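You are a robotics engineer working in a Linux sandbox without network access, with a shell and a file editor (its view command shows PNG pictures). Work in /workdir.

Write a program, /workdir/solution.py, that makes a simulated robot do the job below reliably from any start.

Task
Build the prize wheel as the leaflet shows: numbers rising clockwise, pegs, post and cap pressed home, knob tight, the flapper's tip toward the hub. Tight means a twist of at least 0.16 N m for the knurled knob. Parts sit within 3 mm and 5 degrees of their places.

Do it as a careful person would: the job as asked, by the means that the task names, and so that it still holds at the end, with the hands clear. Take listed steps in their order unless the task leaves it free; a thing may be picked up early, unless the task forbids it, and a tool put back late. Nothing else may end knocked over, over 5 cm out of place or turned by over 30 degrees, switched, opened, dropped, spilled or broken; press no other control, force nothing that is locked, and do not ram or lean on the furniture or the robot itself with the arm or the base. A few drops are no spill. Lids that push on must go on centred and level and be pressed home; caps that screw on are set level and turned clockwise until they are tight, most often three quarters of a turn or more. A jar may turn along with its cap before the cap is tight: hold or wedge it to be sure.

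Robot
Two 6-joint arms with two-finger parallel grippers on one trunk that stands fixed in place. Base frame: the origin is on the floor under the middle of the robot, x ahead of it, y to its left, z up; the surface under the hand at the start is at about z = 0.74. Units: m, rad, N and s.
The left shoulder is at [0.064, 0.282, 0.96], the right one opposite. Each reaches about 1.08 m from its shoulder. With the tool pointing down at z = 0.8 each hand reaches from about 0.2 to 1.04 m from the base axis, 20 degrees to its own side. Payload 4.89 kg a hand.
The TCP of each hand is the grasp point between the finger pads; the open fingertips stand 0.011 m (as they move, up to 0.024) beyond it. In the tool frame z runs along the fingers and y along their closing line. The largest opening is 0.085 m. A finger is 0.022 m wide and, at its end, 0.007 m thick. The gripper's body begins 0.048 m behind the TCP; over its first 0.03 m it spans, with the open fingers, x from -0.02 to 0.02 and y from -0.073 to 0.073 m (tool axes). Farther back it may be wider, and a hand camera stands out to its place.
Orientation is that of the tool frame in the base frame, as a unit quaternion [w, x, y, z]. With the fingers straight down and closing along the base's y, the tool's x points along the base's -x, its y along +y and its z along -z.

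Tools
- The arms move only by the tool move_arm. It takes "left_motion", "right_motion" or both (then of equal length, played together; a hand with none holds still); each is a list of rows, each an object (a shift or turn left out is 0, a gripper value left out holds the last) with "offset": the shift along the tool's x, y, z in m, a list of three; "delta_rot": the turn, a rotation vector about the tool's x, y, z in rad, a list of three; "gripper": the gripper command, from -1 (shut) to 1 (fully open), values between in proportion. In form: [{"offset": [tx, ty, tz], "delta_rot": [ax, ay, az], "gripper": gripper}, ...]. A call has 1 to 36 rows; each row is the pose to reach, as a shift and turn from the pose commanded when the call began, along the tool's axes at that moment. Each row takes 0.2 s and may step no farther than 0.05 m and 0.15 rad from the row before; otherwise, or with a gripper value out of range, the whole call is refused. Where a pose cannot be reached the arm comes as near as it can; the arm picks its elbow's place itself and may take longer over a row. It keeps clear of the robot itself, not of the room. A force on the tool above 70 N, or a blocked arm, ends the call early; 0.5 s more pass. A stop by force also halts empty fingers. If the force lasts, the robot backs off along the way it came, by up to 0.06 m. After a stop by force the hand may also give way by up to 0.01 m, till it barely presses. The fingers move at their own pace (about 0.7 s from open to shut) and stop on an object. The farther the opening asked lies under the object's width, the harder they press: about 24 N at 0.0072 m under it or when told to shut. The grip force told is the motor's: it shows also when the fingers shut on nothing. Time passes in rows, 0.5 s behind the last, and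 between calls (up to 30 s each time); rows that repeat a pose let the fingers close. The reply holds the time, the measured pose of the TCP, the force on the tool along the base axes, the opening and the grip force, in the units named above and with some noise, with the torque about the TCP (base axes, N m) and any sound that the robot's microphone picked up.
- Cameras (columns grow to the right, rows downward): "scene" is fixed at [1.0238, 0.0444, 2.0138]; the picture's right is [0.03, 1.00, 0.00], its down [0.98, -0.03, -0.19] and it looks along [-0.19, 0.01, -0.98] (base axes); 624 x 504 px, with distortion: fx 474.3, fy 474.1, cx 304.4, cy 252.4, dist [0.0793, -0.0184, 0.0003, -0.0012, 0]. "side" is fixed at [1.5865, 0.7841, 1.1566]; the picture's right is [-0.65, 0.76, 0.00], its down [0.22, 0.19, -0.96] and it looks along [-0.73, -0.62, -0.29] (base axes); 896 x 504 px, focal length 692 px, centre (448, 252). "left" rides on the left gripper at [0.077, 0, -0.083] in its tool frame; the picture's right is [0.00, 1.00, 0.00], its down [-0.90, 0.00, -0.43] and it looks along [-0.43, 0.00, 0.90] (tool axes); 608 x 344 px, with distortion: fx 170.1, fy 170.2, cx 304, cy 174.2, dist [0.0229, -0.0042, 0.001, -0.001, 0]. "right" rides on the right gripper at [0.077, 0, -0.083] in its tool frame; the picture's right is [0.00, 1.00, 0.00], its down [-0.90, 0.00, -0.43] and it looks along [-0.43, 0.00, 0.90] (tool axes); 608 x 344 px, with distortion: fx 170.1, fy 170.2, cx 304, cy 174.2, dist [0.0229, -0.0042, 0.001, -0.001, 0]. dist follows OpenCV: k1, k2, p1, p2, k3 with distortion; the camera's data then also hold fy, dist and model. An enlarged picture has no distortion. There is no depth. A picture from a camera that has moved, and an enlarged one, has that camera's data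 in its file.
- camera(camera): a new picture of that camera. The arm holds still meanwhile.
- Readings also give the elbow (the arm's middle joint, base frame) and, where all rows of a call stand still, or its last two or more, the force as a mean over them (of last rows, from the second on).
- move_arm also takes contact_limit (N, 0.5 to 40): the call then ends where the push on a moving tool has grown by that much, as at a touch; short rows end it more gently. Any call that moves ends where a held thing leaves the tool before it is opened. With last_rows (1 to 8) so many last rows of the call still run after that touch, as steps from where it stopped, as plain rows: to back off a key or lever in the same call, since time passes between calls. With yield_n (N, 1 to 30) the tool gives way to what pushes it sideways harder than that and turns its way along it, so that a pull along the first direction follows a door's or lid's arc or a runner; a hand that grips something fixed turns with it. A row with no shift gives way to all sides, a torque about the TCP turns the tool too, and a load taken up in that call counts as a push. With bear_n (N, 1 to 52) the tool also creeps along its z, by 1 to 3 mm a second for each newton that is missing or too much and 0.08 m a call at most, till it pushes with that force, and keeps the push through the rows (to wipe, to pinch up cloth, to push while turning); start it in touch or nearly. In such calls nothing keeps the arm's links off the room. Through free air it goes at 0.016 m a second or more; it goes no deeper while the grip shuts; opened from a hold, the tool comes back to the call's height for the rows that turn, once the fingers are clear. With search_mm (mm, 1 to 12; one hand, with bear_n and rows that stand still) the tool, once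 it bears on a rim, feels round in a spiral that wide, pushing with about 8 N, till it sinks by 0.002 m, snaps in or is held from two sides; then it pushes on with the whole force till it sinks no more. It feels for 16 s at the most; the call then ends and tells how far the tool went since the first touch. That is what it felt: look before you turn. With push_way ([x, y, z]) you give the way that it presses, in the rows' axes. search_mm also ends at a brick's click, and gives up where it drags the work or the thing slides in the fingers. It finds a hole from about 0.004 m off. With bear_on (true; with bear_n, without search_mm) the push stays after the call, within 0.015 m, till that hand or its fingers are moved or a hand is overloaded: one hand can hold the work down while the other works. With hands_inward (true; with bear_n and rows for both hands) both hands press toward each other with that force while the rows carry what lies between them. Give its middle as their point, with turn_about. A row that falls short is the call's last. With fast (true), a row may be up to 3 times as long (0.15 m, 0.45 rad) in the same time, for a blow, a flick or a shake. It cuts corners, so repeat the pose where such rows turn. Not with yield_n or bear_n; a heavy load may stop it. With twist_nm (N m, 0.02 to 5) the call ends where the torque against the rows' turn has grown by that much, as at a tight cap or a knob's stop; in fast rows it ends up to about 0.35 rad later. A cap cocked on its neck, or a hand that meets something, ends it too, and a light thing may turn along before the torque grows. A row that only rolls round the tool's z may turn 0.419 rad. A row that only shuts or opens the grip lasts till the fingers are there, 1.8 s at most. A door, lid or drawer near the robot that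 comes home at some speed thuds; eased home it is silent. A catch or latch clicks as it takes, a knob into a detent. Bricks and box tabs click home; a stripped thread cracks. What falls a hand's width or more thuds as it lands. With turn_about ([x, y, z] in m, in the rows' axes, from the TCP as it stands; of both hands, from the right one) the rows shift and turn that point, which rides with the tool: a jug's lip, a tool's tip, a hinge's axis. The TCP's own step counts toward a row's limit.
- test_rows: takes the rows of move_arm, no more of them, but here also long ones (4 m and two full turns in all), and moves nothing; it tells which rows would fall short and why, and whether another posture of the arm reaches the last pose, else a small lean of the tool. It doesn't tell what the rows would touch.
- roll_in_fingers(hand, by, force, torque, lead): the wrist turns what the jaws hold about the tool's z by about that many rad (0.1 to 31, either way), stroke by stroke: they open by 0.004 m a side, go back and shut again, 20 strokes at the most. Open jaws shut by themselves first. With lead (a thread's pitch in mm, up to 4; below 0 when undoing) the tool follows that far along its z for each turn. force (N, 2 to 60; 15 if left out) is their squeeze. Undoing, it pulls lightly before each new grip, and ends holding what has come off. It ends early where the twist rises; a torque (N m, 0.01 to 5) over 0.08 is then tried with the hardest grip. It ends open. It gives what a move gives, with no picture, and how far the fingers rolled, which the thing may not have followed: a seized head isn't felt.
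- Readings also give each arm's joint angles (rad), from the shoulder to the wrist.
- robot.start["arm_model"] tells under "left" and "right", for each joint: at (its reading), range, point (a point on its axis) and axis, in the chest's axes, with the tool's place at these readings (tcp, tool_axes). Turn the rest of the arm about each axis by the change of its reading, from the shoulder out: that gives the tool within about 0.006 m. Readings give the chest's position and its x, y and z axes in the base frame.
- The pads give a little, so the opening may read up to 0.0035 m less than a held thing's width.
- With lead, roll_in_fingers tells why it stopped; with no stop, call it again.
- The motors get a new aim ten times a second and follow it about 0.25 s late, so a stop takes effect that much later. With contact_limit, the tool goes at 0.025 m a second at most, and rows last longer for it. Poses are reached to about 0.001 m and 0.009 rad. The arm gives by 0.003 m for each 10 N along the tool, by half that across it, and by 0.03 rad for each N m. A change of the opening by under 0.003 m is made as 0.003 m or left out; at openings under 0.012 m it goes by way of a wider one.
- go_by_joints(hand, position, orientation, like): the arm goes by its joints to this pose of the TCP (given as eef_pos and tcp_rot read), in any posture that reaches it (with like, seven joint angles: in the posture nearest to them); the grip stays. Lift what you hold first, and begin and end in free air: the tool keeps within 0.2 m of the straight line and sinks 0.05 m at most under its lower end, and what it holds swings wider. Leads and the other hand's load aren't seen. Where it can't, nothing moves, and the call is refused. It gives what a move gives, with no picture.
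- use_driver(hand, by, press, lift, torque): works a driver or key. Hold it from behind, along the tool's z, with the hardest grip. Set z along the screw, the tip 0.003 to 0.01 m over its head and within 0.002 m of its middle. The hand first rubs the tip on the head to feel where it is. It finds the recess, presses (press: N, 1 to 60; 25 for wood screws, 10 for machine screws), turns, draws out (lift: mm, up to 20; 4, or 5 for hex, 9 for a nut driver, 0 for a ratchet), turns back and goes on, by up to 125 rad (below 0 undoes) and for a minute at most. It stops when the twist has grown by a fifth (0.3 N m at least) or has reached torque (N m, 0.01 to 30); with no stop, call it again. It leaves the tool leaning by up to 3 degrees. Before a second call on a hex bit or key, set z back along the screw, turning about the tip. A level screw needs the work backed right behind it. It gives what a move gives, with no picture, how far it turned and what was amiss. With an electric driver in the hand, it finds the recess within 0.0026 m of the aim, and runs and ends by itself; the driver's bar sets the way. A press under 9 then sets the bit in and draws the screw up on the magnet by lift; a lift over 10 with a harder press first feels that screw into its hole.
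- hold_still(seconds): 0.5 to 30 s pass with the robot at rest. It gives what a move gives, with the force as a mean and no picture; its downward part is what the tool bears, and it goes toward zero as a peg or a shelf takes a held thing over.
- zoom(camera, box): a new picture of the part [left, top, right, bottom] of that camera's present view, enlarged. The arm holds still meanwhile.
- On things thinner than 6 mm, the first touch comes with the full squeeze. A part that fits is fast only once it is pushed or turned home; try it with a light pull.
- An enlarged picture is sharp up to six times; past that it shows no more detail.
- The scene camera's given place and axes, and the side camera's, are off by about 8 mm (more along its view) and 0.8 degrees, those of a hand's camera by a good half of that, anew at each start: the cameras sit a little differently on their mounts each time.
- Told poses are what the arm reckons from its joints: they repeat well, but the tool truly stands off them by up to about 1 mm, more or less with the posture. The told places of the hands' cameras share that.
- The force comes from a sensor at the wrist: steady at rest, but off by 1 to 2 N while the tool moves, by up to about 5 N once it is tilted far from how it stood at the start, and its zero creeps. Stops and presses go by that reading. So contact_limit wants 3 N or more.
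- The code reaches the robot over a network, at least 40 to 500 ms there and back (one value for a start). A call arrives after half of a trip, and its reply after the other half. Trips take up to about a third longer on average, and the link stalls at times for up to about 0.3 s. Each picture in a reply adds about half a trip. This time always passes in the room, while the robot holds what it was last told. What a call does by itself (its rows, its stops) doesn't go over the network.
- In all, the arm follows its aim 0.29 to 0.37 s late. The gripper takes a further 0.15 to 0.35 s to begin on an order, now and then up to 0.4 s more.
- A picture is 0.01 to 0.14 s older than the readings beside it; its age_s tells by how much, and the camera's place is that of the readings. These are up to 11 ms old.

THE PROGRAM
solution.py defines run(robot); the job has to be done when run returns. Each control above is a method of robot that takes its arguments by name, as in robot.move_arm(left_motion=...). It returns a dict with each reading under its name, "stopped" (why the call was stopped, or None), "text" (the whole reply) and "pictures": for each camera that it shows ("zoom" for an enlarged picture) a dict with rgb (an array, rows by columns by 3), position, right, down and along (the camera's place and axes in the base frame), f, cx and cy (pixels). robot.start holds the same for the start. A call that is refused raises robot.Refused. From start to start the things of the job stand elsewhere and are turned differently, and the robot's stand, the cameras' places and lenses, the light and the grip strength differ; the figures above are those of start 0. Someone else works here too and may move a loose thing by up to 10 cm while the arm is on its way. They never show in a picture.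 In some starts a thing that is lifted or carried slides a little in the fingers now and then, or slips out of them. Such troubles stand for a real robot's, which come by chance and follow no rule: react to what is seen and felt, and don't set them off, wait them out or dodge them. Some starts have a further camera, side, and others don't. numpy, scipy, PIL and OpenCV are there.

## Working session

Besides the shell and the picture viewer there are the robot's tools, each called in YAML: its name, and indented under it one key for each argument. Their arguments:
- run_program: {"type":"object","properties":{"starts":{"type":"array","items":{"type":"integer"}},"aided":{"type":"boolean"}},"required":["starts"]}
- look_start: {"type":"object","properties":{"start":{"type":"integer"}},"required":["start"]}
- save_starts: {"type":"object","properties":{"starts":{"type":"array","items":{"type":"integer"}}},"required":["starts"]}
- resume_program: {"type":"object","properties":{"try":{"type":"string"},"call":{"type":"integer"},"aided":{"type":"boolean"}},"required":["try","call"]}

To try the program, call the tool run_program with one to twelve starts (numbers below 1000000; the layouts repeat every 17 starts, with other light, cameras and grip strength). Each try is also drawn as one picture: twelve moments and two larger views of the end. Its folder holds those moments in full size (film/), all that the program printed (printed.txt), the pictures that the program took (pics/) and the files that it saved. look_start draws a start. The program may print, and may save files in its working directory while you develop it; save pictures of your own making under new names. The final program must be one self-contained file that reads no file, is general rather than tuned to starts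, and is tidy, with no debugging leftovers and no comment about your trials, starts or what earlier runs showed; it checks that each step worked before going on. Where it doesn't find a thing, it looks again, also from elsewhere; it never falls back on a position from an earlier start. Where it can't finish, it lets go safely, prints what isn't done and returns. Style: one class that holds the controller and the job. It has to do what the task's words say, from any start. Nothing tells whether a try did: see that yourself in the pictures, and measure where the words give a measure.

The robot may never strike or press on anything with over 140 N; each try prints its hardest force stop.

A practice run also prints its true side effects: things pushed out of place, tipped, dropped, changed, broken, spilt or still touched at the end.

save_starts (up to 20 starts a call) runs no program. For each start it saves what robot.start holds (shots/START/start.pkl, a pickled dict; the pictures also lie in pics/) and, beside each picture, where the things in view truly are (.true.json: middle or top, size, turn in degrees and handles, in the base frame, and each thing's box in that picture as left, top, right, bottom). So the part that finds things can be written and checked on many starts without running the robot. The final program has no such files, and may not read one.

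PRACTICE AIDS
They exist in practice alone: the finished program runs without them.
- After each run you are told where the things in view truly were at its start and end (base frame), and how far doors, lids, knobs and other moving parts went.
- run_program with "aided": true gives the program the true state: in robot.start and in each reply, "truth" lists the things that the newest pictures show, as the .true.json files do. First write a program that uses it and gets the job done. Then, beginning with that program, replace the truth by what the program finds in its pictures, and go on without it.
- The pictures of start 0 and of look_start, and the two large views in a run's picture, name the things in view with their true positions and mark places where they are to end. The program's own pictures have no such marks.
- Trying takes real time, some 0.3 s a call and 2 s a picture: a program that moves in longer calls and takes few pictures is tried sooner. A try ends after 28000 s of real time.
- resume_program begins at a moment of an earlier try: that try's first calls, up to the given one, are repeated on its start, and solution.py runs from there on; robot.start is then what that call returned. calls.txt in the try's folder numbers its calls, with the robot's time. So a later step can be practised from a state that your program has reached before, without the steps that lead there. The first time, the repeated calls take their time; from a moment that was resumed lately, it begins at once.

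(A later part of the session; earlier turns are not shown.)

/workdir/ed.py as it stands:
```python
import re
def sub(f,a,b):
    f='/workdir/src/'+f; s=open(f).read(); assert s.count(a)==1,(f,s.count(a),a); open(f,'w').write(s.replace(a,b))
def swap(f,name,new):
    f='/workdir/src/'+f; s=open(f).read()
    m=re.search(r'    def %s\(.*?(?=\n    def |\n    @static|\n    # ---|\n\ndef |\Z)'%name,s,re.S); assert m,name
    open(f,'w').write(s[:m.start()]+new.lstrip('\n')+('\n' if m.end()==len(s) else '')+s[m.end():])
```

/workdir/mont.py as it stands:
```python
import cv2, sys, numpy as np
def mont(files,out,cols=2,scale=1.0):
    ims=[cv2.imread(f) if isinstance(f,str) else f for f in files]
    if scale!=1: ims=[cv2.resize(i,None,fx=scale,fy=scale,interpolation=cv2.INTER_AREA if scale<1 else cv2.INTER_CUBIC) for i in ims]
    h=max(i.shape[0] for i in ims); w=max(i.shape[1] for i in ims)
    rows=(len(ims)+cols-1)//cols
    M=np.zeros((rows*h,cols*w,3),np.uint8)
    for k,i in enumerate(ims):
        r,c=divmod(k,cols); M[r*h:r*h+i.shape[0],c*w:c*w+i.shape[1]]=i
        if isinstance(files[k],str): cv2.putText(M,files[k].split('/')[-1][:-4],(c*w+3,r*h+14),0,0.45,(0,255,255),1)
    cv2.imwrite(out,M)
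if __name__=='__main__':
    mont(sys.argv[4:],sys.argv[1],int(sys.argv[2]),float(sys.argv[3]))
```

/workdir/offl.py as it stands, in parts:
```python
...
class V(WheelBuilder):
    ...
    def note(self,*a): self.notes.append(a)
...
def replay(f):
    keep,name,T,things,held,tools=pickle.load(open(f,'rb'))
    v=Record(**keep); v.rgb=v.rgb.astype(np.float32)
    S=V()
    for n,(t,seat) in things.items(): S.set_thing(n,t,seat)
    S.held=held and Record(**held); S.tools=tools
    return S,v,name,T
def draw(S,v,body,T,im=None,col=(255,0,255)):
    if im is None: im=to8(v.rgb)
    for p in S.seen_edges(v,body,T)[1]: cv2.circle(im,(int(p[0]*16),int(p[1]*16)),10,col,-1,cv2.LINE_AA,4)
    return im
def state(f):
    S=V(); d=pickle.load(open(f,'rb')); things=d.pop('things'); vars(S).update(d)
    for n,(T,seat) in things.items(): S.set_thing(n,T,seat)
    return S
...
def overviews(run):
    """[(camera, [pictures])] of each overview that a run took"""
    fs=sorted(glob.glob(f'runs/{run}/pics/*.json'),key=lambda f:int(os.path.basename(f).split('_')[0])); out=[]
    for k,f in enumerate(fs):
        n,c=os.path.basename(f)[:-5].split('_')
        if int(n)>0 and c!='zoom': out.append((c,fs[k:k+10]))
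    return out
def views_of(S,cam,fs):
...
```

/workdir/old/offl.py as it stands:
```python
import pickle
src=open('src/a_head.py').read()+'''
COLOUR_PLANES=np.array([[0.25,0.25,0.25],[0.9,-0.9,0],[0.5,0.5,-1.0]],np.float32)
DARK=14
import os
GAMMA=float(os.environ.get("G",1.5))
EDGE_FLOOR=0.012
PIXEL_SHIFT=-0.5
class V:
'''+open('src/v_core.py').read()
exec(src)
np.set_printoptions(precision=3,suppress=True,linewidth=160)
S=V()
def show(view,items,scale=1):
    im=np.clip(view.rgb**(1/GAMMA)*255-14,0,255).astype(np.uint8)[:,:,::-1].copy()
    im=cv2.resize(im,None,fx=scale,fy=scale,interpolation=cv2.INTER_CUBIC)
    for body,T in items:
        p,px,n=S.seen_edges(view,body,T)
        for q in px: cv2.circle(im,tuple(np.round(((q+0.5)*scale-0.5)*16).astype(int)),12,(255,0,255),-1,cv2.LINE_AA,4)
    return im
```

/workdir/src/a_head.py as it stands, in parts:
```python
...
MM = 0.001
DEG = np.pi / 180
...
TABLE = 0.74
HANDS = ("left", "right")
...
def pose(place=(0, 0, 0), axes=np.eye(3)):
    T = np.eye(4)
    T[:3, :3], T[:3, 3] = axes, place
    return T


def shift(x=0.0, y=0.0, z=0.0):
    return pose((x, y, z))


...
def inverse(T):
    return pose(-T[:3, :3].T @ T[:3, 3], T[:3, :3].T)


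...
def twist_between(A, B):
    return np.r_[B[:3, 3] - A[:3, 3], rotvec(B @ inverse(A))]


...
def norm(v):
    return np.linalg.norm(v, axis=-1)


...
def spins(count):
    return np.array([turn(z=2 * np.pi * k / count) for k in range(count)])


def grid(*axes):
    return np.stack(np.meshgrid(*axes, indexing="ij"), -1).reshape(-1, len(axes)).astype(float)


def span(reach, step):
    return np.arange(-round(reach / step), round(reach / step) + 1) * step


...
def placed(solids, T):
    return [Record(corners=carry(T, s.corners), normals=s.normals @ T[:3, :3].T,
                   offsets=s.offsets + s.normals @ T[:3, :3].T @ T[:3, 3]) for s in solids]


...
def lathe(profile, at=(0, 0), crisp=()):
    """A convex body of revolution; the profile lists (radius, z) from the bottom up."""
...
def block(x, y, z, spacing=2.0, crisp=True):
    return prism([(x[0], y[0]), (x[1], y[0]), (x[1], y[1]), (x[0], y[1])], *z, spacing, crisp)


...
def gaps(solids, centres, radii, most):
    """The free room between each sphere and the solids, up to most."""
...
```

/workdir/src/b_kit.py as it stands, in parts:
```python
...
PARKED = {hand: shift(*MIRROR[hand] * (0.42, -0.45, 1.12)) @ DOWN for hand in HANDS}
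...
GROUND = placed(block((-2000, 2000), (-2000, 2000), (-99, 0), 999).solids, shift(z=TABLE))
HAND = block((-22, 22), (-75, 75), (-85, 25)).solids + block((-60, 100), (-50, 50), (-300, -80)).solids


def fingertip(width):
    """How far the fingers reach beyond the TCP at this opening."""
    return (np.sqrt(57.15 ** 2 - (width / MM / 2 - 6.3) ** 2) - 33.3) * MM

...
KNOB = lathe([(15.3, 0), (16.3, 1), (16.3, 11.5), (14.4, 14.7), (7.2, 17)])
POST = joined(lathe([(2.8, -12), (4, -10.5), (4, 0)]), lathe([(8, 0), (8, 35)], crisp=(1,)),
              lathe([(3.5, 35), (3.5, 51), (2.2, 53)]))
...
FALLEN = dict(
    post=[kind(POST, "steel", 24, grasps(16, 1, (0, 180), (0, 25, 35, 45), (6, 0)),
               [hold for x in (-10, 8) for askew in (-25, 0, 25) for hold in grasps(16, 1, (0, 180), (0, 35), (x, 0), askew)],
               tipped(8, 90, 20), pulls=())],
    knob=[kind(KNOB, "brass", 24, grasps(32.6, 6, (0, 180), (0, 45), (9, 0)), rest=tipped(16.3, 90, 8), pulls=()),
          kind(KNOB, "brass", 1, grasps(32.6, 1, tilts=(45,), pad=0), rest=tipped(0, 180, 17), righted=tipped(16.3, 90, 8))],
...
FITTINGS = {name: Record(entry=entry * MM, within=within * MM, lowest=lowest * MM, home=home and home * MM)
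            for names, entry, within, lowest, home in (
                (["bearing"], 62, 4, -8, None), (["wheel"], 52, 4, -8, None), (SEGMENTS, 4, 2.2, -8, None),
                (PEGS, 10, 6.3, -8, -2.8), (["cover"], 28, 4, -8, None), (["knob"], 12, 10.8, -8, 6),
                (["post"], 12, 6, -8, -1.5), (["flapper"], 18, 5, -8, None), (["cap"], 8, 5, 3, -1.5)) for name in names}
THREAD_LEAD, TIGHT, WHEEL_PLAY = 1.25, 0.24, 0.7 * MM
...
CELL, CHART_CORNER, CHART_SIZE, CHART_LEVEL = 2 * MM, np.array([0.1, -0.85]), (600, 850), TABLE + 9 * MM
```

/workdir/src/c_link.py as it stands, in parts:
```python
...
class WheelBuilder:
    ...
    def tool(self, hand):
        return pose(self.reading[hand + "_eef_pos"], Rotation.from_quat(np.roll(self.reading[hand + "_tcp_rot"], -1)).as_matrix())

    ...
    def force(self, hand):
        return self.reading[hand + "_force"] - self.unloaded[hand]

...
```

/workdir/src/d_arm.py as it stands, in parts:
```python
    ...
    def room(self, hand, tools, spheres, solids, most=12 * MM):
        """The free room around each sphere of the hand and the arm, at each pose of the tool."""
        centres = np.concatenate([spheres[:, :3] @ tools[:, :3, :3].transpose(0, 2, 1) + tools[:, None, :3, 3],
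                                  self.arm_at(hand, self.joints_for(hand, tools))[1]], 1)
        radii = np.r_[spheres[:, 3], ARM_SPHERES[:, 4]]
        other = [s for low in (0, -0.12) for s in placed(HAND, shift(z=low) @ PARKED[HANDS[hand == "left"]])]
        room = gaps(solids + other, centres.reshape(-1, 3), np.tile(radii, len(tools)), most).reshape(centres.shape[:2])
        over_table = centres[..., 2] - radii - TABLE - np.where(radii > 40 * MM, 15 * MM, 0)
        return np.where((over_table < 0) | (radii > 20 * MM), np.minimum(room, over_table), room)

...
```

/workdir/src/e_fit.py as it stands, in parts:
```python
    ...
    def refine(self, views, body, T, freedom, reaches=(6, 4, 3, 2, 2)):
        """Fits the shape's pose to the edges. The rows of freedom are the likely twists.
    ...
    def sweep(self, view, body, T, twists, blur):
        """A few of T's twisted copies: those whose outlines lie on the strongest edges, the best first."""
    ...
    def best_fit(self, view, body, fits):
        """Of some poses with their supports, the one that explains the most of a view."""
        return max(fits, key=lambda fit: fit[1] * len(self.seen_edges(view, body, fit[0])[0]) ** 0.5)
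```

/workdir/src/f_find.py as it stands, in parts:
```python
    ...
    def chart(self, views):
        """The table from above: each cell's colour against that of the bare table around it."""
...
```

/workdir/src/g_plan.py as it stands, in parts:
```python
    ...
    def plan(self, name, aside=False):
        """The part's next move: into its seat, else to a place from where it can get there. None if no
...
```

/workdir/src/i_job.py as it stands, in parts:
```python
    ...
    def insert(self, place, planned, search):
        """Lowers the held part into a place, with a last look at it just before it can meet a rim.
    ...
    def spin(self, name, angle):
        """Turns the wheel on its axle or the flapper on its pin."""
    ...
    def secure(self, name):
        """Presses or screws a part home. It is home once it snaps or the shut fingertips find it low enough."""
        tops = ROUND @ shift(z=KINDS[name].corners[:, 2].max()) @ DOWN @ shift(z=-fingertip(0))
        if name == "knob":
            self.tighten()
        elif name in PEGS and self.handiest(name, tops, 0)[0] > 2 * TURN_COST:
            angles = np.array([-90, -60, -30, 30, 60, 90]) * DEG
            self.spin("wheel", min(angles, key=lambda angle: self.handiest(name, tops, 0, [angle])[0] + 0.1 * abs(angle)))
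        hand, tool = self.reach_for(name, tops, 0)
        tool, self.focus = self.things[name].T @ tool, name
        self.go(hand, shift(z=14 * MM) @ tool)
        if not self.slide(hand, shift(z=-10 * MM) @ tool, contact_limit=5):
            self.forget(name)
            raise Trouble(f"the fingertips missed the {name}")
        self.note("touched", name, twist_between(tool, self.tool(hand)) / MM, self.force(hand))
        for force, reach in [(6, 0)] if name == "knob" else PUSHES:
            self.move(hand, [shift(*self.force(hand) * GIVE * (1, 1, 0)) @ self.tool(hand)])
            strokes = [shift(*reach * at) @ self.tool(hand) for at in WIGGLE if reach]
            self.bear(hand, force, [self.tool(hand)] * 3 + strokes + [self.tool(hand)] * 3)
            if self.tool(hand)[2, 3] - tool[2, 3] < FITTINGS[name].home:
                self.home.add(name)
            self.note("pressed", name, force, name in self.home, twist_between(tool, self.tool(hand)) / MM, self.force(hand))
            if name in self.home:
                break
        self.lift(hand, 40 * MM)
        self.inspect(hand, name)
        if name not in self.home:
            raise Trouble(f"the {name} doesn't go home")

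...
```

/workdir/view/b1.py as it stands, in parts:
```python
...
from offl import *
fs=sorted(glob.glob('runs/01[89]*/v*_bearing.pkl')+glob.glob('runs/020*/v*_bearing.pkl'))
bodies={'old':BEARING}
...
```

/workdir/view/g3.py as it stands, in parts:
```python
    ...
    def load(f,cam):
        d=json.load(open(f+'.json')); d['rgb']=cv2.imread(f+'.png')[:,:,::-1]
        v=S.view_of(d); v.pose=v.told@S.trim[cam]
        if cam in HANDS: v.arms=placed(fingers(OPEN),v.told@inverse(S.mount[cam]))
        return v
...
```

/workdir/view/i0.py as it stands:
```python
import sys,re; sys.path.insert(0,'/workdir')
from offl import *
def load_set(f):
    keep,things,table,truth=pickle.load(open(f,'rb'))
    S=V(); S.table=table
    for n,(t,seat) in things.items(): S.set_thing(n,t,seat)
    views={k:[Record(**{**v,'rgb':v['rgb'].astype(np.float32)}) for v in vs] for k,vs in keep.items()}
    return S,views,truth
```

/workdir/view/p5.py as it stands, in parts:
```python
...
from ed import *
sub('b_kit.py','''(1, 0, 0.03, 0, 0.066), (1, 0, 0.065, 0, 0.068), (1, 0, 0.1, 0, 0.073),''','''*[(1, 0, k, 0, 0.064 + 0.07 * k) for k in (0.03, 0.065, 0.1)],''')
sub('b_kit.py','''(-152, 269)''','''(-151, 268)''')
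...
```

```bash
cd /workdir && grep -h -E "(pressed|touched) peg|heard snap peg" runs/02[789]*/printed.txt | sed -E 's/^\[[0-9]+( [0-9]+s)?\] //; s/\[ *[-0-9.]+ +[-0-9.]+ +([-0-9.]+) .*/\1/; s/peg [0-9] ?//; s/pressed //; s/heard //; s/touched/t/; s/False/F/' | awk '{printf "%s; ", $0} /True/{print ""}' | cut -c1-200 | awk '{printf "%-75s%s", $0, (NR%2?"":"\n")}'
```

```text
t 1.69; 12 F 0.09; snap ; 20 True -4.31;                                   t 1.42; 12 F 0.62; snap ; 20 True -4.08;                                   
t 1.77; 12 F 0.67; 20 F -0.53; 24 True -3.03;                              snap ; t 0.77; snap ; 12 True -3.73;                                       
t 1.3; 12 F 0.7; 20 F 0.2; snap ; 24 True -4.2;                            t 2.34; 12 F 0.64; snap ; 20 True -3.86;                                   
t -0.59; 12 F -1.79; snap ; 20 True -6.29;                                 t -0.13; 12 F -0.53; 20 F -0.93; 24 F -1.33; 30 F -1.53; 36 F -1.73; t 1.04; 12 F 0.34; snap ; 20 True -3.66; 
t 1.84; 12 F 0.44; snap ; 20 True -3.76;                                   t 1.25; 12 F 0.15; snap ; 20 True -3.95;                                   
t 1.65; 12 F 0.25; snap ; 20 True -3.85;                                   t 1.23; 12 F 0.13; snap ; 20 True -3.87;                                   
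t 4.81; 12 F -0.29; snap ; 20 True -4.59;                                  t 1.39; 12 F -0.21; snap ; 20 True -4.51;                                  
t 1.81; 12 F -0.29; snap ; 20 True -4.39;                                  t 1.22; 12 F -0.38; snap ; 20 True -4.68;                                  
t 1.56; 12 F -0.34; snap ; 20 True -4.34;                                  t 2.72; 12 F 0.52; 20 F 0.12; 24 F -0.28; 30 F -0.48; snap ; 36 True -4.88; 
t 0.81; snap ; 12 True -3.69;                                              t 2.09; 12 F -0.21; snap ; 20 True -4.41;                                  
t 1.1; 12 F -0.5; snap ; 20 True -4.6;                                     t 2.31; 12 F 0.31; 20 F -0.09; 24 F -0.79; 30 F -1.09; 36 F -1.19; snap ; t 1.23; 12 F -0.07; 20 F -0.37; 24 F -0.47; 30 F -0.67; 36 F -0.87; t 1.; 12 F 0.; 20 F -0.3; 24 F -0.5; snap ; 30 True -4.8; 
t 1.05; snap ; 12 True -3.75;                                              t 0.99; 12 F -0.81; snap ; 20 True -5.11;                                  
t 0.48; 12 F -0.92; snap ; 20 True -4.82;                                  t 1.7; 12 F -0.; snap ; 20 True -4.6;                                      
t 0.8; 12 F 0.; 20 F -0.2; 24 F -0.2; 30 F -0.3; 36 F -0.9; snap ; t 0.9; 12 F 0.2; 20 F -0.1; 24 F -0.3; 30 F -0.7; 36 F -1.2; snap ; t 1.08; 12 F -0.42; snap ; 20 True -4.42; t 0.51; snap ; 12 True -4.59;                                              
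t 1.39; snap ; 12 True -4.81;                                              t 1.4; 12 F -0.8; snap ; 20 True -4.7;                                     
t 2.21; 12 F 0.51; 20 F 0.01; 24 F -0.09; 30 F -0.49; 36 F -0.79; t 0.92; 12 F -0.18; 20 F -0.58; 24 F -0.58; 30 F -0.78; snap ; 36 True -5.28; t 1.11; 12 F -1.09; snap ; 20 True -5.09;                                  
t 0.88; 12 F -0.42; snap ; 20 True -4.82;                                  t 5.04; 12 F 0.24; 20 F -0.16; 24 F -0.46; 30 F -0.56; snap ; 36 True -5.16; 
t 1.81; 12 F 0.61; 20 F 0.21; snap ; 24 True -4.29;                        t 5.44; 12 F -0.16; snap ; 20 True -4.56;                                  
t 1.59; 12 F -0.01; snap ; 20 True -4.51;                                  t 2.21; 12 F 0.41; snap ; 20 True -3.99;                                   
t 1.84; snap ; 12 True -1.96;                                              t 0.92; 12 F 0.12; 20 F -0.18; snap ; 24 True -4.38;                       
t 1.54; 12 F -0.16; 20 F -0.56; 24 F -0.66; snap ; 30 True -5.26;          t 0.91; 12 F -0.39; snap ; 20 True -4.39;                                  
t 0.39; 12 F -0.31; snap ; 20 True -4.81;                                  t 2.1; 12 F -0.1; snap ; 20 True -4.2;                                     
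t 3.04; 12 F -0.36; snap ; 20 True -4.36;                                  t 0.97; 12 F 0.27; 20 F -0.23; 24 F -0.63; snap ; 30 True -4.93;           
t 0.96; 12 F -0.24; snap ; 20 True -4.64;                                  t 2.67; 12 F -0.13; snap ; 20 True -4.03;                                  
t 1.55; 12 F 0.35; snap ; 20 True -4.05;                                   t 1.89; 12 F 0.79; 20 F 0.19; snap ; 24 True -4.21;                        
t 2.42; 12 F 0.62; snap ; 20 True -3.68;                                   
```

```bash
cd /workdir && grep -l "fell short" runs/*/printed.txt; ls runs/032_start1/film | head -20; python3 mont.py view/m.png 2 1.0 start0/pics/000_side.png start0/pics/000_scene.png
```

```text
runs/016_start0/printed.txt
runs/027_start28/printed.txt
runs/028_start45/printed.txt
runs/032_start1/printed.txt
00_0s.png
01_32s.png
02_56s.png
03_85s.png
04_121s.png
05_156s.png
06_207s.png
07_265s.png
08_332s.png
09_414s.png
10_480s.png
11_546s.png
```

View /workdir/view/m.png

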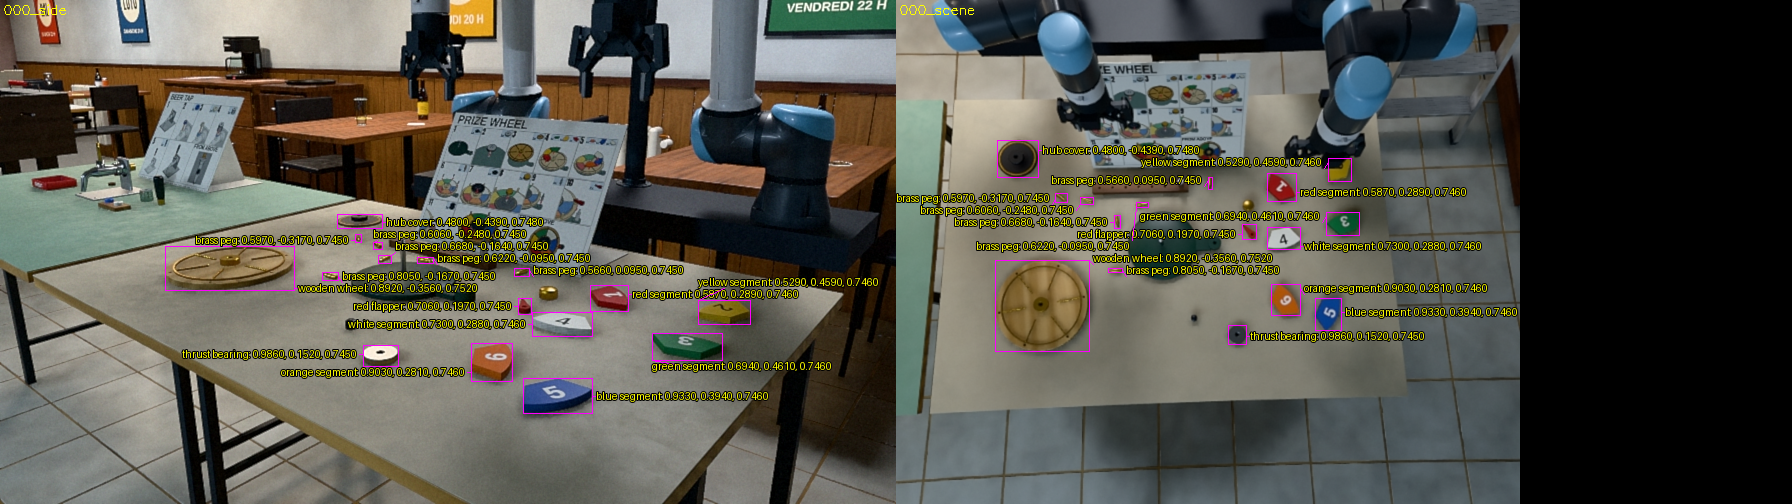

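```bash
cd /workdir && for r in 027_start28 028_start45; do grep -B6 -A6 "fell short" runs/$r/printed.txt | grep -v "^ *$" | cut -c1-170; echo; done; python3 mont.py view/m.png 2 1.0 runs/032_start1/film/07*.png runs/032_start1/film/08*.png runs/032_start1/film/09*.png runs/032_start1/film/10*.png; python3 - <<'E'
import pickle
d=pickle.load(open('/workdir/shots/0/start.pkl','rb')) if __import__('os').path.exists('/workdir/shots/0/start.pkl') else None
print(d and d['arm_model']['left'])
E
```

```text
[77 148s] inspect bearing 0.8638 (839.9 -140.5 21.8 h89.7 t0.0) v006 [ 0.15 -0.17 -0.22  0.    0.    0.  ]
== checkpoint 77 real 165
[77 148s] plan knob right  tilt 45 w33 cost 4.7 turn 0 [ 0.67 -0.64]
[81 162s] locate knob 1 (1013.4 -87.8 -0.6 h0.0 t0.0) v007
[83 166s] at grasp [ 0.89  0.3   7.48 -1.2  -9.76 -1.92] [-0.7  0.1 -0.5]
Setback: the fingers met something at the knob.
Setback: the right hand fell short.
[88 178s] work base 0.9609 (839.5 -141.2 0.1 h89.7 t0.0)
== checkpoint 98 real 208
[98 178s] plan knob right  tilt 45 w33 cost 4.8 turn 0 [ 0.59 -0.64]
[101 199s] locate knob 1 (1013.5 -87.7 -0.6 h0.0 t0.0) v008
[103 203s] at grasp [ 1.53 -0.57  8.35 -7.32 -2.96  3.01] [-0.4  0.3 -0.1]
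Setback: the fingers met something at the knob.
Setback: the right hand fell short.
[107 213s] work base 0.9591 (839.5 -141.2 0.1 h89.7 t0.0)
== checkpoint 117 real 255
[117 213s] plan knob right  tilt 45 w33 cost 6.1 turn 0 [ 0.67 -0.64]
[120 235s] locate knob 1 (1013.5 -87.7 -0.6 h0.0 t0.0) v009
[122 239s] at grasp [ 0.99 -1.84  5.33 -2.67 -5.54 -6.31] [-0.1 -0.1  0.4]
Setback: the fingers met something at the knob.

[86 178s] plan segment 1 right  tilt 0 w53 cost 0.1 turn 0 
[88 182s] locate segment 1 0.9671 (665.7 203.6 -0.2 h104.0 t0.0) v010
[88 182s] locate segment 2 0.95 (593.8 301.2 0.0 h99.8 t0.0) v011
[90 186s] at grasp [ 0.13  0.4   1.5   2.47 -3.72  0.3 ] [-0.5  0.4  3.1]
[93 190s] grip 0 0.0527 [ 0.9 -4.5 14.2]
Setback: the fingers missed the segment 1.
Setback: the right hand fell short.
[97 200s] work wheel 0.9174 (840.5 -140.6 32.0 h73.6 t0.0)
[98 200s] locate leaflet 0.9843 (626.5 -119.5 -0.0 h2.6 t61.0) v012
== checkpoint 108 real 244
[108 200s] plan segment 1 right  tilt -12 w53 cost 0.5 turn 0 
[111 226s] locate segment 1 0.8654 (656.5 172.8 0.1 h102.6 t0.0) v013
[113 229s] at grasp [-0.    0.29  0.42 -1.34  4.17  1.7 ] [0.6 0.2 0.3]

{'at': [-0.03211, 0.21415, 0.0, 1.47847, 1.69192, 1.57062, -0.03229], 'range': [[-2.96706, 2.96706], [-1.65806, 1.95477], [0.0, 0.0], [0.03491, 2.86234], [-1.15192, 4.76475], [-2.96706, 2.96706], [-3.05433, 3.05433]], 'point': [[0.06, 0.42, 0.0], [0.0644, 0.2821, 0.0], [0.0644, 0.2821, 0.0], [0.1505, 0.4159, 0.4153], [0.5394, 0.4284, 0.3676], [0.5435, 0.3015, 0.3676], [0.6434, 0.3047, 0.2676]], 'axis': [[0.0, 0.0, -1.0], [-0.0322, 0.9995, 0.0], [0.0, 0.0, 0.0], [-0.0322, 0.9995, 0.0], [0.0322, -0.9995, 0.0], [0.9995, 0.0322, -0.0007], [0.0007, 0.0003, 1.0]], 'slides': [False, False, False, False, False, False, False], 'tcp':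 [0.6433, 0.3046, 0.1255], 'tool_axes': [[-1.0, 0.0001, 0.0007], [0.0001, 1.0, -0.0003], [-0.0007, -0.0003, -1.0]]}
```

```bash
cd /workdir && python3 - <<'E'
import json,numpy as np
d=json.load(open('start0/pics/000_side.json'))
P,R,D,A=(np.array(d[k]) for k in('position','right','down','along'))
def bp(u,v,z):
    r=A+R*(u-448)/692+D*(v-252)/692
    return (P+r*(z-P[2])/r[2]).round(3)
for n,(u,v) in dict(mast=(634,183),mastL=(617,183),mastR=(651,183),left=(790,222),benchfront=(760,240),bf2=(640,205),bf3=(860,262)).items(): print(n,bp(u,v,0.7975))
E
python3 t_plan.py > view/plan_before.txt; cat view/plan_before.txt
```

```text
mast [-0.145 -0.02   0.798]
mastL [-0.115 -0.055  0.798]
mastR [-0.174  0.015  0.798]
left [0.041 0.422 0.798]
benchfront [0.227 0.418 0.798]
bf2 [0.094 0.11  0.798]
bf3 [0.262 0.594 0.798]
0 6s EARLY peg2:L+0/2.5>(0.64,0.27) EARLY peg3:R+0/2.5>(0.56,0.17) peg5:R+0/2.8>(0.54,0.26) peg1:L+0/3.8>(0.62,0.46)
1 9s peg1:R+0/2.6>(0.59,0.23) peg4:L+0/2.7>(0.40,-0.05) peg5:L+0/2.7>(0.31,-0.10) peg6:R+0/2.8>(0.29,0.12)
2 10s EARLY peg4:R+0/2.5>(0.61,-0.55) peg6:R+25/1.9 peg2:L+0/2.6>(0.61,0.30) peg5:R+0/2.7>(0.61,0.15) peg3:L+0/3.8>(0.61,0.15) peg1:R+20/2.7>(0.59,-0.59)
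3 5s peg2:L-15~/3.9>(0.57,0.36) peg3:L+15~/4.2>(0.53,0.22)
4 8s EARLY peg5:L+35/2.8>(0.61,0.24) peg4:R+0/2.8>(0.55,-0.46) peg3:R+0/3.7>(0.61,0.09) peg2:R+35/3.0>(0.60,-0.58)
5 6s EARLY peg2:R-15/2.6>(0.66,-0.26) EARLY peg4:R+0/2.5>(0.58,-0.28) EARLY peg6:L-20/2.6>(0.62,-0.21) peg1:R+0/2.9>(0.56,0.24) peg5:R-15/3.8>(0.60,0.29)
6 5s seg5:L-12/1.5T60 seg6:LDRAG(-0.14,-0.02)/6.1 peg4:L+25/3.0T-30 peg1:R+20/2.9>(0.59,-0.62)
7 5s EARLY peg3:L-40~/3.9>(0.65,0.19) EARLY peg6:R+0/2.5>(0.63,0.14) seg2:LDRAG(-0.14,-0.02)/6.1 seg6:LDRAG(-0.14,0.03)/6.3 peg5:L+35/1.5T60
8 4s seg6:L-24/1.7T90 peg1:L+25/2.5T-60 peg5:R-45/3.5>(0.66,-0.46)
9 5s EARLY peg3:R-40~/11.5>(0.72,-0.47) seg4:L-35/1.9T-120 seg5:L-24/1.6T-30 peg5:R+35/1.8T-30 peg1:R+0/2.8>(0.56,-0.46) peg4:R+15~/4.8>(0.52,0.23)
10 9s peg6:L+25/1.7 peg5:L+0/2.7>(0.63,0.42) peg1:R+0/2.8>(0.67,-0.36) peg2:L-40/3.1>(0.68,0.22) peg4:R+15~/4.8>(0.63,0.19)
11 8s EARLY knob:R-38~/5.6>(0.68,-0.64) EARLY flar:LDRAG(-0.03,0.03)/5.4 seg3:LDRAG(-0.09,0.10)/6.1 seg5:L-12/1.6T150 peg3:R+0/2.8>(0.50,-0.59) peg4:R+0/3.8>(0.64,0.21) peg2:R-20/2.9>(0.56,-0.64)
12 5s EARLY peg1:R-15/2.6>(0.55,0.11) EARLY peg6:R+0/2.5>(0.52,0.16) peg4:R+25/2.7T60 peg2:L+0/2.7>(0.66,0.41)
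13 3s EARLY peg5:R+0/2.5>(0.56,0.09) EARLY peg6:R+0/2.5>(0.54,0.15) peg1:L+35/1.6T60
14 5s EARLY peg5:R-35/2.8>(0.67,-0.32) seg6:L-24/1.7T-30 peg2:R+20/2.8>(0.61,0.17) peg1:R+25/3.2T-120
15 4s seg3:L-45/1.9 seg5:LDRAG(-0.13,0.04)/6.2 seg6:LDRAG(-0.14,-0.03)/6.8 peg3:R+35/1.9T60 peg5:L+0/2.6>(0.60,0.27)
16 6s EARLY seg6:R-12/2.8>(0.70,-0.64) EARLY peg2:L+0/2.5>(0.66,0.28) EARLY peg6:R+0/2.5>(0.62,0.03) peg5:R+25/1.9T60 peg1:R+0/2.7>(0.56,0.09)
```

```bash
cd /workdir && python3 - <<'E'
from ed import *
sub('b_kit.py','''HAND = block((-22, 22), (-75, 75), (-85, 25)).solids + block((-60, 100), (-50, 50), (-300, -80)).solids
''','''HAND = block((-22, 22), (-75, 75), (-85, 25)).solids + block((-60, 100), (-50, 50), (-300, -80)).solids
# What each arm has to keep clear of: the bench, and the other arm with its parked hand.
BODY = {hand: block((-300, 180), (-600, 600), (0, 800), 999).solids + block((-200, 170), across, (800, 1450), 999).solids
        + placed(HAND, PARKED[other]) + placed(HAND, shift(z=-0.12) @ PARKED[other])
        for hand, other, across in (("left", "right", (-550, -180)), ("right", "left", (180, 550)))}
''')
sub('d_arm.py','''        other = [s for low in (0, -0.12) for s in placed(HAND, shift(z=low) @ PARKED[HANDS[hand == "left"]])]
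''','')
sub('d_arm.py','gaps(solids + other,','gaps(solids + BODY[hand],')
sub('b_kit.py','(["post"], 12, 6, -8, -1.5), (["flapper"], 18, 5, -8, None), (["cap"], 8, 5, 3, -1.5))','(["post"], 14, 6, -8, 1), (["flapper"], 18, 5, -8, None), (["cap"], 8, 5, 3, 1))')
sub('b_kit.py','lathe([(2.8, -12), (4, -10.5), (4, 0)])','lathe([(2.6, -14), (4, -12.5), (4, 0)])')
sub('i_job.py','''            if self.tool(hand)[2, 3] - tool[2, 3] < FITTINGS[name].home:
                self.home.add(name)
            self.note("pressed", name, force, name in self.home, twist_between(tool, self.tool(hand)) / MM, self.force(hand))
            if name in self.home:
                break
''','''            self.note("pressed", name, force, name in self.home, twist_between(tool, self.tool(hand)) / MM, self.force(hand))
            if name in self.home:
                break
        if self.tool(hand)[2, 3] - tool[2, 3] < FITTINGS[name].home:
            self.home.add(name)
''')
sub('i_job.py','It is home once it snaps or the shut fingertips find it low enough.','It is home once it snaps, or if it ends low enough under the fingertips.')
E
python3 t_plan.py > view/plan_after.txt; diff <(cut -d' ' -f1,3- view/plan_before.txt) <(cut -d' ' -f1,3- view/plan_after.txt); python3 - <<'E'
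import sys; sys.path.insert(0,'/workdir')
from offl import *
S=state('runs/032_start1/state0132.pkl')
m=S.plan('post'); print(m.hand,m.hold.tilt/DEG,m.cost,hasattr(m,'place'))
E
```

```text
right 0.0 2.85394712537783 True
```

```bash
cd /workdir && cat > view/j10.py <<'E'
from i0 import *
fs=sorted(glob.glob('runs/032_start0/v0[12]*locate_post.pkl'))[1:]+sorted(glob.glob('runs/032_start3/v02*locate_post.pkl'))+sorted(glob.glob('runs/032_start2/v0[1-5]*locate_post.pkl'))
sort=FALLEN['post'][0]
def match4(S,view,body,T,slide,swing,steps=8,n=4):
    scale = view.f / norm(T[:3, 3] - view.pose[:3, 3])
    step = max(slide / steps, 1.5 / scale)
    angles = span(swing, step / norm(body.edges[:, :3]).max())
    twists = grid(span(slide, step), span(slide, step), [0], [0], [0], angles)
    freedom = np.diag([4 * MM, 4 * MM, 0.3 * MM, 0, 0, 0.1 if swing else 0])
    return [S.refine([view], body, G, freedom, (int(1.5 * step * scale) + 1, 4, 3, 2, 2)) for G in S.sweep(view, body, T, twists, max(0.7 * step * scale, 1.2))[:n]]
ims=[]
for f in fs:
    S,v,name,T=replay(f)
    th=S.things['post']
    if th.T[2,3]>TABLE+0.012: continue
    spot=th.T@inverse(th.sort.rest); spot[2,3]=TABLE
    t0=time.time()
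    a=[x for spin in spins(24) for x in match4(S,v,POST,spot@spin@sort.rest,14*MM,0.1,n=1)]
    A=S.best_fit(v,POST,a)
    P=A[0]@inverse(sort.rest)
    b=[x for spin in spins(2) for x in match4(S,v,POST,P@spin@sort.rest,5*MM,0.1,steps=10)]
    B=S.best_fit(v,POST,b)
    rev=max(s for X,s in b if X[:3,2]@B[0][:3,2]<0)
    print(f[5:23],'%.2f -> %.2f rev %.2f'%(A[1],B[1],rev),'%.1fs'%(time.time()-t0))
    im=draw(S,v,POST,A[0],col=(0,255,255)); im=draw(S,v,POST,B[0],im); cv2.putText(im,f[14:20]+' %.2f'%B[1],(5,20),0,0.7,(0,255,0),2); ims.append(cv2.resize(im,None,fx=0.65,fy=0.65,interpolation=cv2.INTER_AREA))
while len(ims)%4: ims.append(0*ims[0])
cv2.imwrite('view/m.png',np.vstack([np.hstack(ims[k:k+4]) for k in range(0,len(ims),4)]))
E
python3 view/j10.py
```

```text
032_start0/v019_lo 0.51 -> 0.76 rev 0.55 2.1s
032_start0/v020_lo 0.43 -> 0.66 rev 0.55 1.9s
032_start0/v022_lo 0.54 -> 0.75 rev 0.64 1.8s
032_start0/v024_lo 0.42 -> 0.74 rev 0.60 1.9s
032_start0/v026_lo 0.53 -> 0.68 rev 0.58 2.0s
032_start3/v022_lo 0.59 -> 0.73 rev 0.53 1.9s
032_start3/v023_lo 0.57 -> 0.66 rev 0.58 1.9s
032_start3/v025_lo 0.63 -> 0.80 rev 0.64 1.9s
032_start3/v026_lo 0.35 -> 0.69 rev 0.46 1.9s
032_start3/v028_lo 0.75 -> 0.75 rev 0.66 2.0s
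032_start3/v029_lo 0.70 -> 0.72 rev 0.66 1.9s
032_start2/v022_lo 0.45 -> 0.40 rev 0.39 2.0s
032_start2/v025_lo 0.33 -> 0.33 rev 0.29 2.0s
032_start2/v030_lo 0.37 -> 0.39 rev 0.37 2.0s
032_start2/v035_lo 0.49 -> 0.49 rev 0.47 2.0s
032_start2/v040_lo 0.35 -> 0.55 rev 0.48 2.0s
032_start2/v042_lo 0.28 -> 0.28 rev 0.28 2.0s
```

View /workdir/view/m.png

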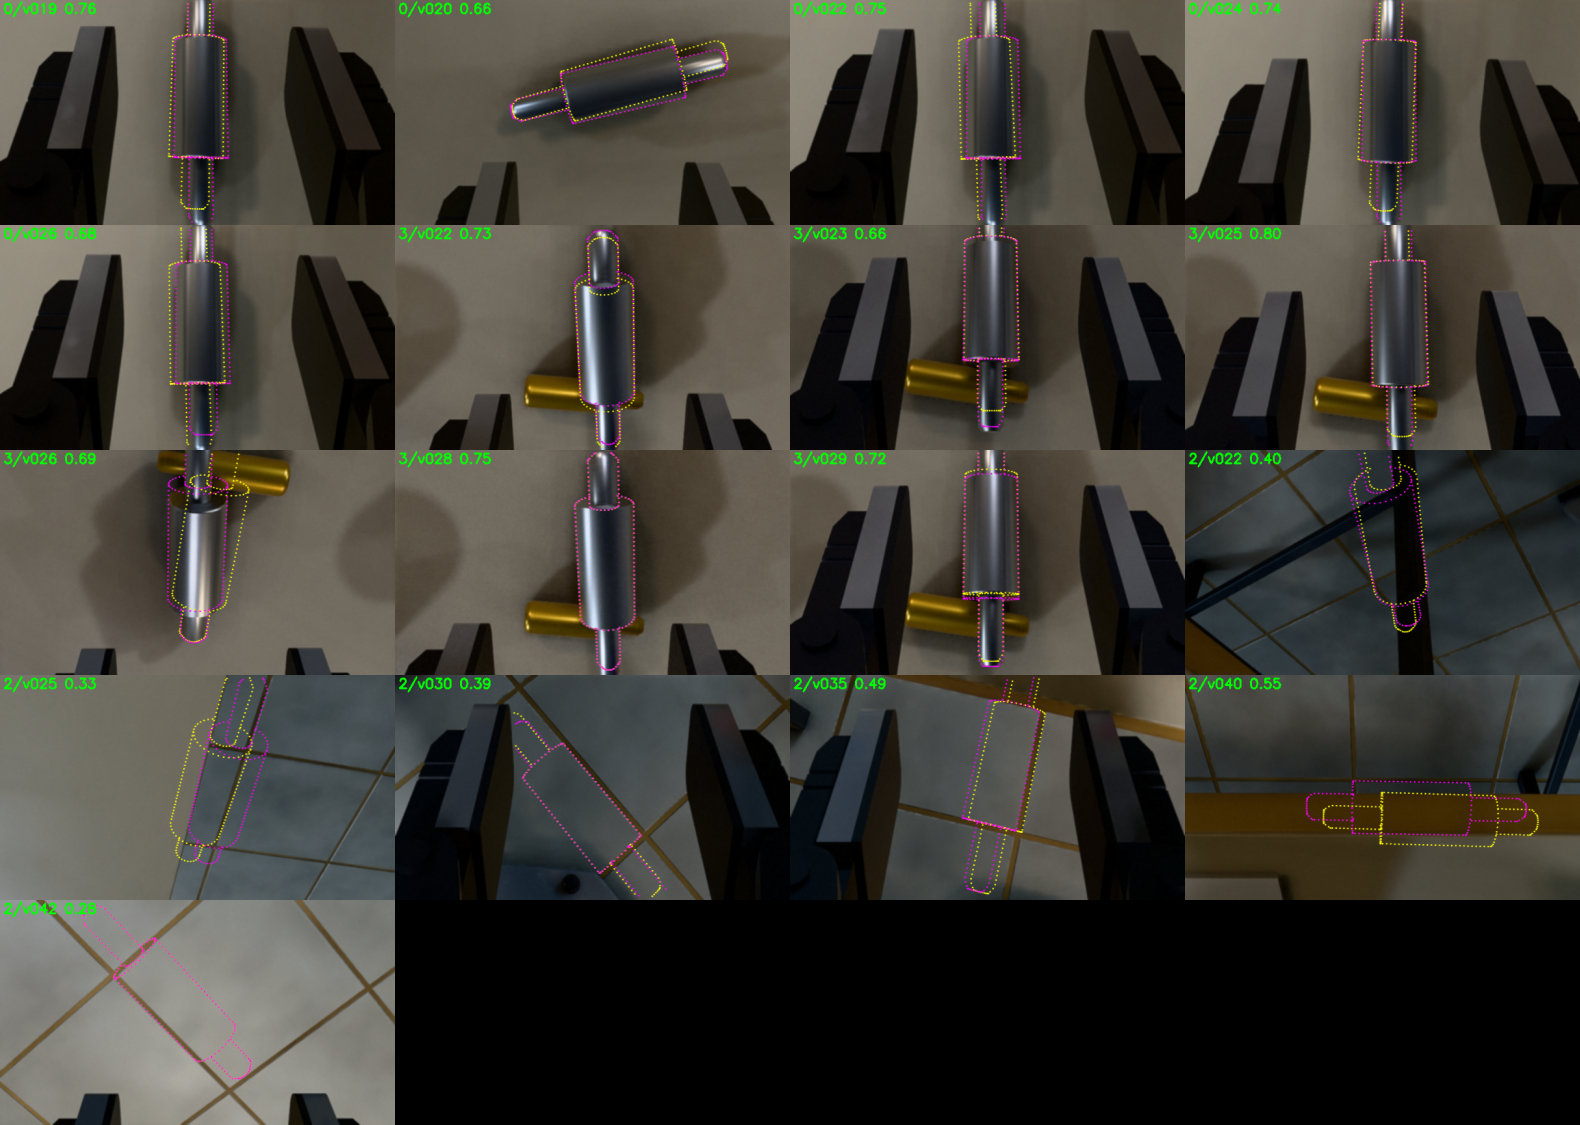

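```bash
cd /workdir && python3 - <<'E'
import sys; sys.path.insert(0,'/workdir')
from offl import *
rows={}
for d in sorted(glob.glob('runs/0[23]*')):
    fs=sorted(glob.glob(d+'/state*.pkl'))
    if len(fs)<2: continue
    try: k=pickle.load(open(fs[1],'rb'))
    except Exception as e: continue
    if k.get('table') is None: continue
    s=int(d.split('start')[1]); b=k['things']['base'][0][:2,3]
    print(d[5:],s%17,'base',b.round(2),'table',k['table'].ravel().round(2),'size',np.diff(k['table'],axis=0).round(2)[0])
E
python3 mont.py view/m.png 2 1.0 runs/032_start2/pics/000_scene.png runs/032_start2/film/05*.png
```

```text
020_start21 4 base [ 0.79 -0.14] table [ 0.3  -0.71  1.2   0.47] size [0.89 1.19]
020_start22 5 base [ 0.74 -0.04] table [ 0.31 -0.61  1.15  0.57] size [0.83 1.18]
020_start23 6 base [ 0.79 -0.14] table [ 0.25 -0.71  1.19  0.47] size [0.94 1.19]
020_start24 7 base [ 0.79 -0.09] table [ 0.36 -0.68  1.2   0.52] size [0.84 1.2 ]
022_start21 4 base [ 0.79 -0.14] table [ 0.3  -0.71  1.2   0.47] size [0.89 1.19]
023_start21 4 base [ 0.79 -0.14] table [ 0.3  -0.71  1.2   0.47] size [0.89 1.19]
027_start25 8 base [ 0.74 -0.14] table [ 0.27 -0.71  1.15  0.47] size [0.88 1.18]
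027_start26 9 base [ 0.84 -0.14] table [ 0.34 -0.72  1.24  0.47] size [0.9  1.19]
027_start27 10 base [ 0.79 -0.04] table [ 0.36 -0.61  1.2   0.57] size [0.84 1.19]
027_start28 11 base [ 0.84 -0.14] table [ 0.41 -0.72  1.25  0.47] size [0.84 1.19]
028_start29 12 base [ 0.74 -0.09] table [ 0.31 -0.66  1.15  0.52] size [0.84 1.19]
028_start30 13 base [ 0.74 -0.04] table [ 0.31 -0.61  1.15  0.57] size [0.83 1.18]
028_start43 9 base [ 0.84 -0.14] table [ 0.35 -0.71  1.24  0.47] size [0.9  1.18]
028_start45 11 base [ 0.84 -0.14] table [ 0.28 -0.73  1.25  0.47] size [0.96 1.21]
029_start31 14 base [ 0.79 -0.09] table [ 0.36 -0.67  1.2   0.52] size [0.84 1.19]
029_start32 15 base [ 0.74 -0.19] table [ 0.31 -0.78  1.15  0.42] size [0.83 1.2 ]
029_start33 16 base [ 0.74 -0.14] table [ 0.31 -0.72  1.14  0.47] size [0.84 1.19]
029_start60 9 base [ 0.84 -0.14] table [ 0.31 -0.73  1.25  0.47] size [0.94 1.21]
030_start71 3 base [ 0.69 -0.04] table [ 0.26 -0.61  1.1   0.57] size [0.84 1.18]
030_start74 6 base [ 0.79 -0.14] table [ 0.32 -0.71  1.19  0.47] size [0.87 1.18]
030_start77 9 base [ 0.84 -0.14] table [ 0.32 -0.72  1.25  0.47] size [0.92 1.2 ]
030_start80 12 base [ 0.74 -0.09] table [ 0.31 -0.66  1.15  0.52] size [0.84 1.19]
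032_start0 0 base [ 0.74 -0.04] table [ 0.31 -0.61  1.15  0.57] size [0.84 1.19]
032_start1 1 base [ 0.61 -0.01] table [ 0.2  -0.62  1.04  0.56] size [0.84 1.19]
032_start2 2 base [ 0.79 -0.14] table [ 0.22 -0.72  1.2   0.47] size [0.98 1.2 ]
032_start3 3 base [ 0.69 -0.04] table [ 0.26 -0.62  1.1   0.57] size [0.84 1.19]
```

View /workdir/view/m.png

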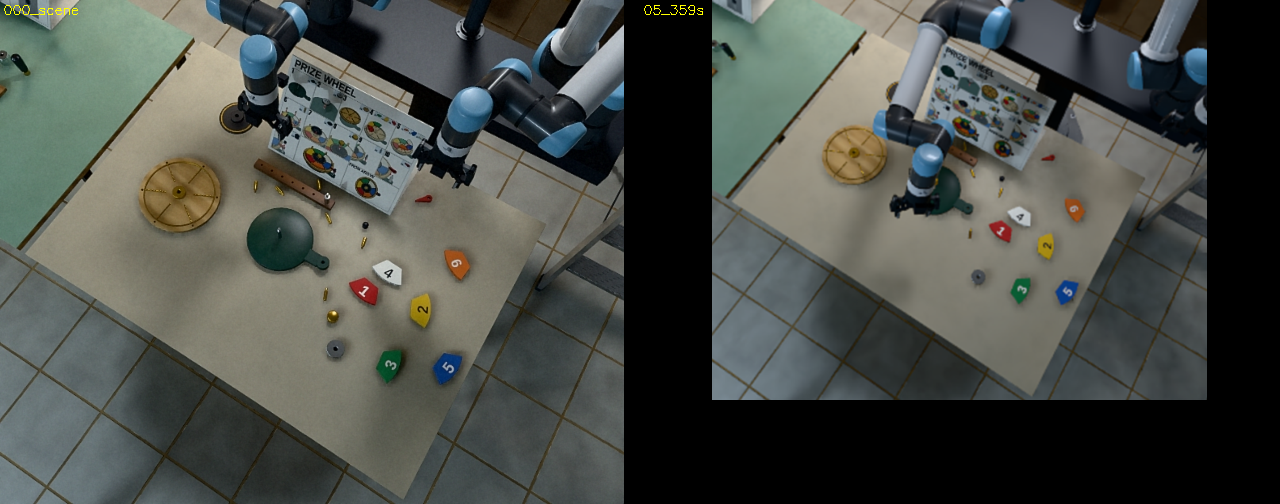

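```bash
cd /workdir && cat > view/j11.py <<'E'
from i0 import *
ims=[]; keep={}
for d in sorted(glob.glob('runs/02[789]*')+glob.glob('runs/03[02]*')+glob.glob('runs/020*')):
    run=d[5:]
    fs=sorted(glob.glob(d+'/state*.pkl'))
    S=state(fs[1]); 
    if S.table is None: continue
    ov=[o for o in overviews(run) if o[0]=='scene']
    if len(ov)<2: continue
    views=views_of(S,'scene',ov[1][1])
    got=[]
    old=S.largest
    S.largest=lambda m:(got.append(m),old(m))[1]
    S.table=None
    ch=S.chart(views)
    keep[run]=(np.packbits(old(got[0])),np.packbits(got[0]>0),S.things['base'].T[:2,3])
    if np.diff(ch.limits,axis=0)[0,0]>0.88 and len(ims)<9:
        im=np.uint8(60*got[0]+140*old(got[0]))[:,:,None].repeat(3,2).copy()
        a,b=np.int32((ch.limits-CHART_CORNER)/CELL); cv2.rectangle(im,tuple(a[::-1].tolist()),tuple(b[::-1].tolist()),(0,0,255),2)
        cv2.putText(im,run,(5,30),0,1,(0,255,0),2); ims.append(cv2.resize(im,None,fx=0.6,fy=0.6,interpolation=cv2.INTER_AREA))
pickle.dump(keep,open('view/bare.pkl','wb'))
while len(ims)%3: ims.append(0*ims[0])
cv2.imwrite('view/m.png',np.vstack([np.hstack(ims[k:k+3]) for k in range(0,len(ims),3)]))
E
python3 view/j11.py
```

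```text
(no output)
```

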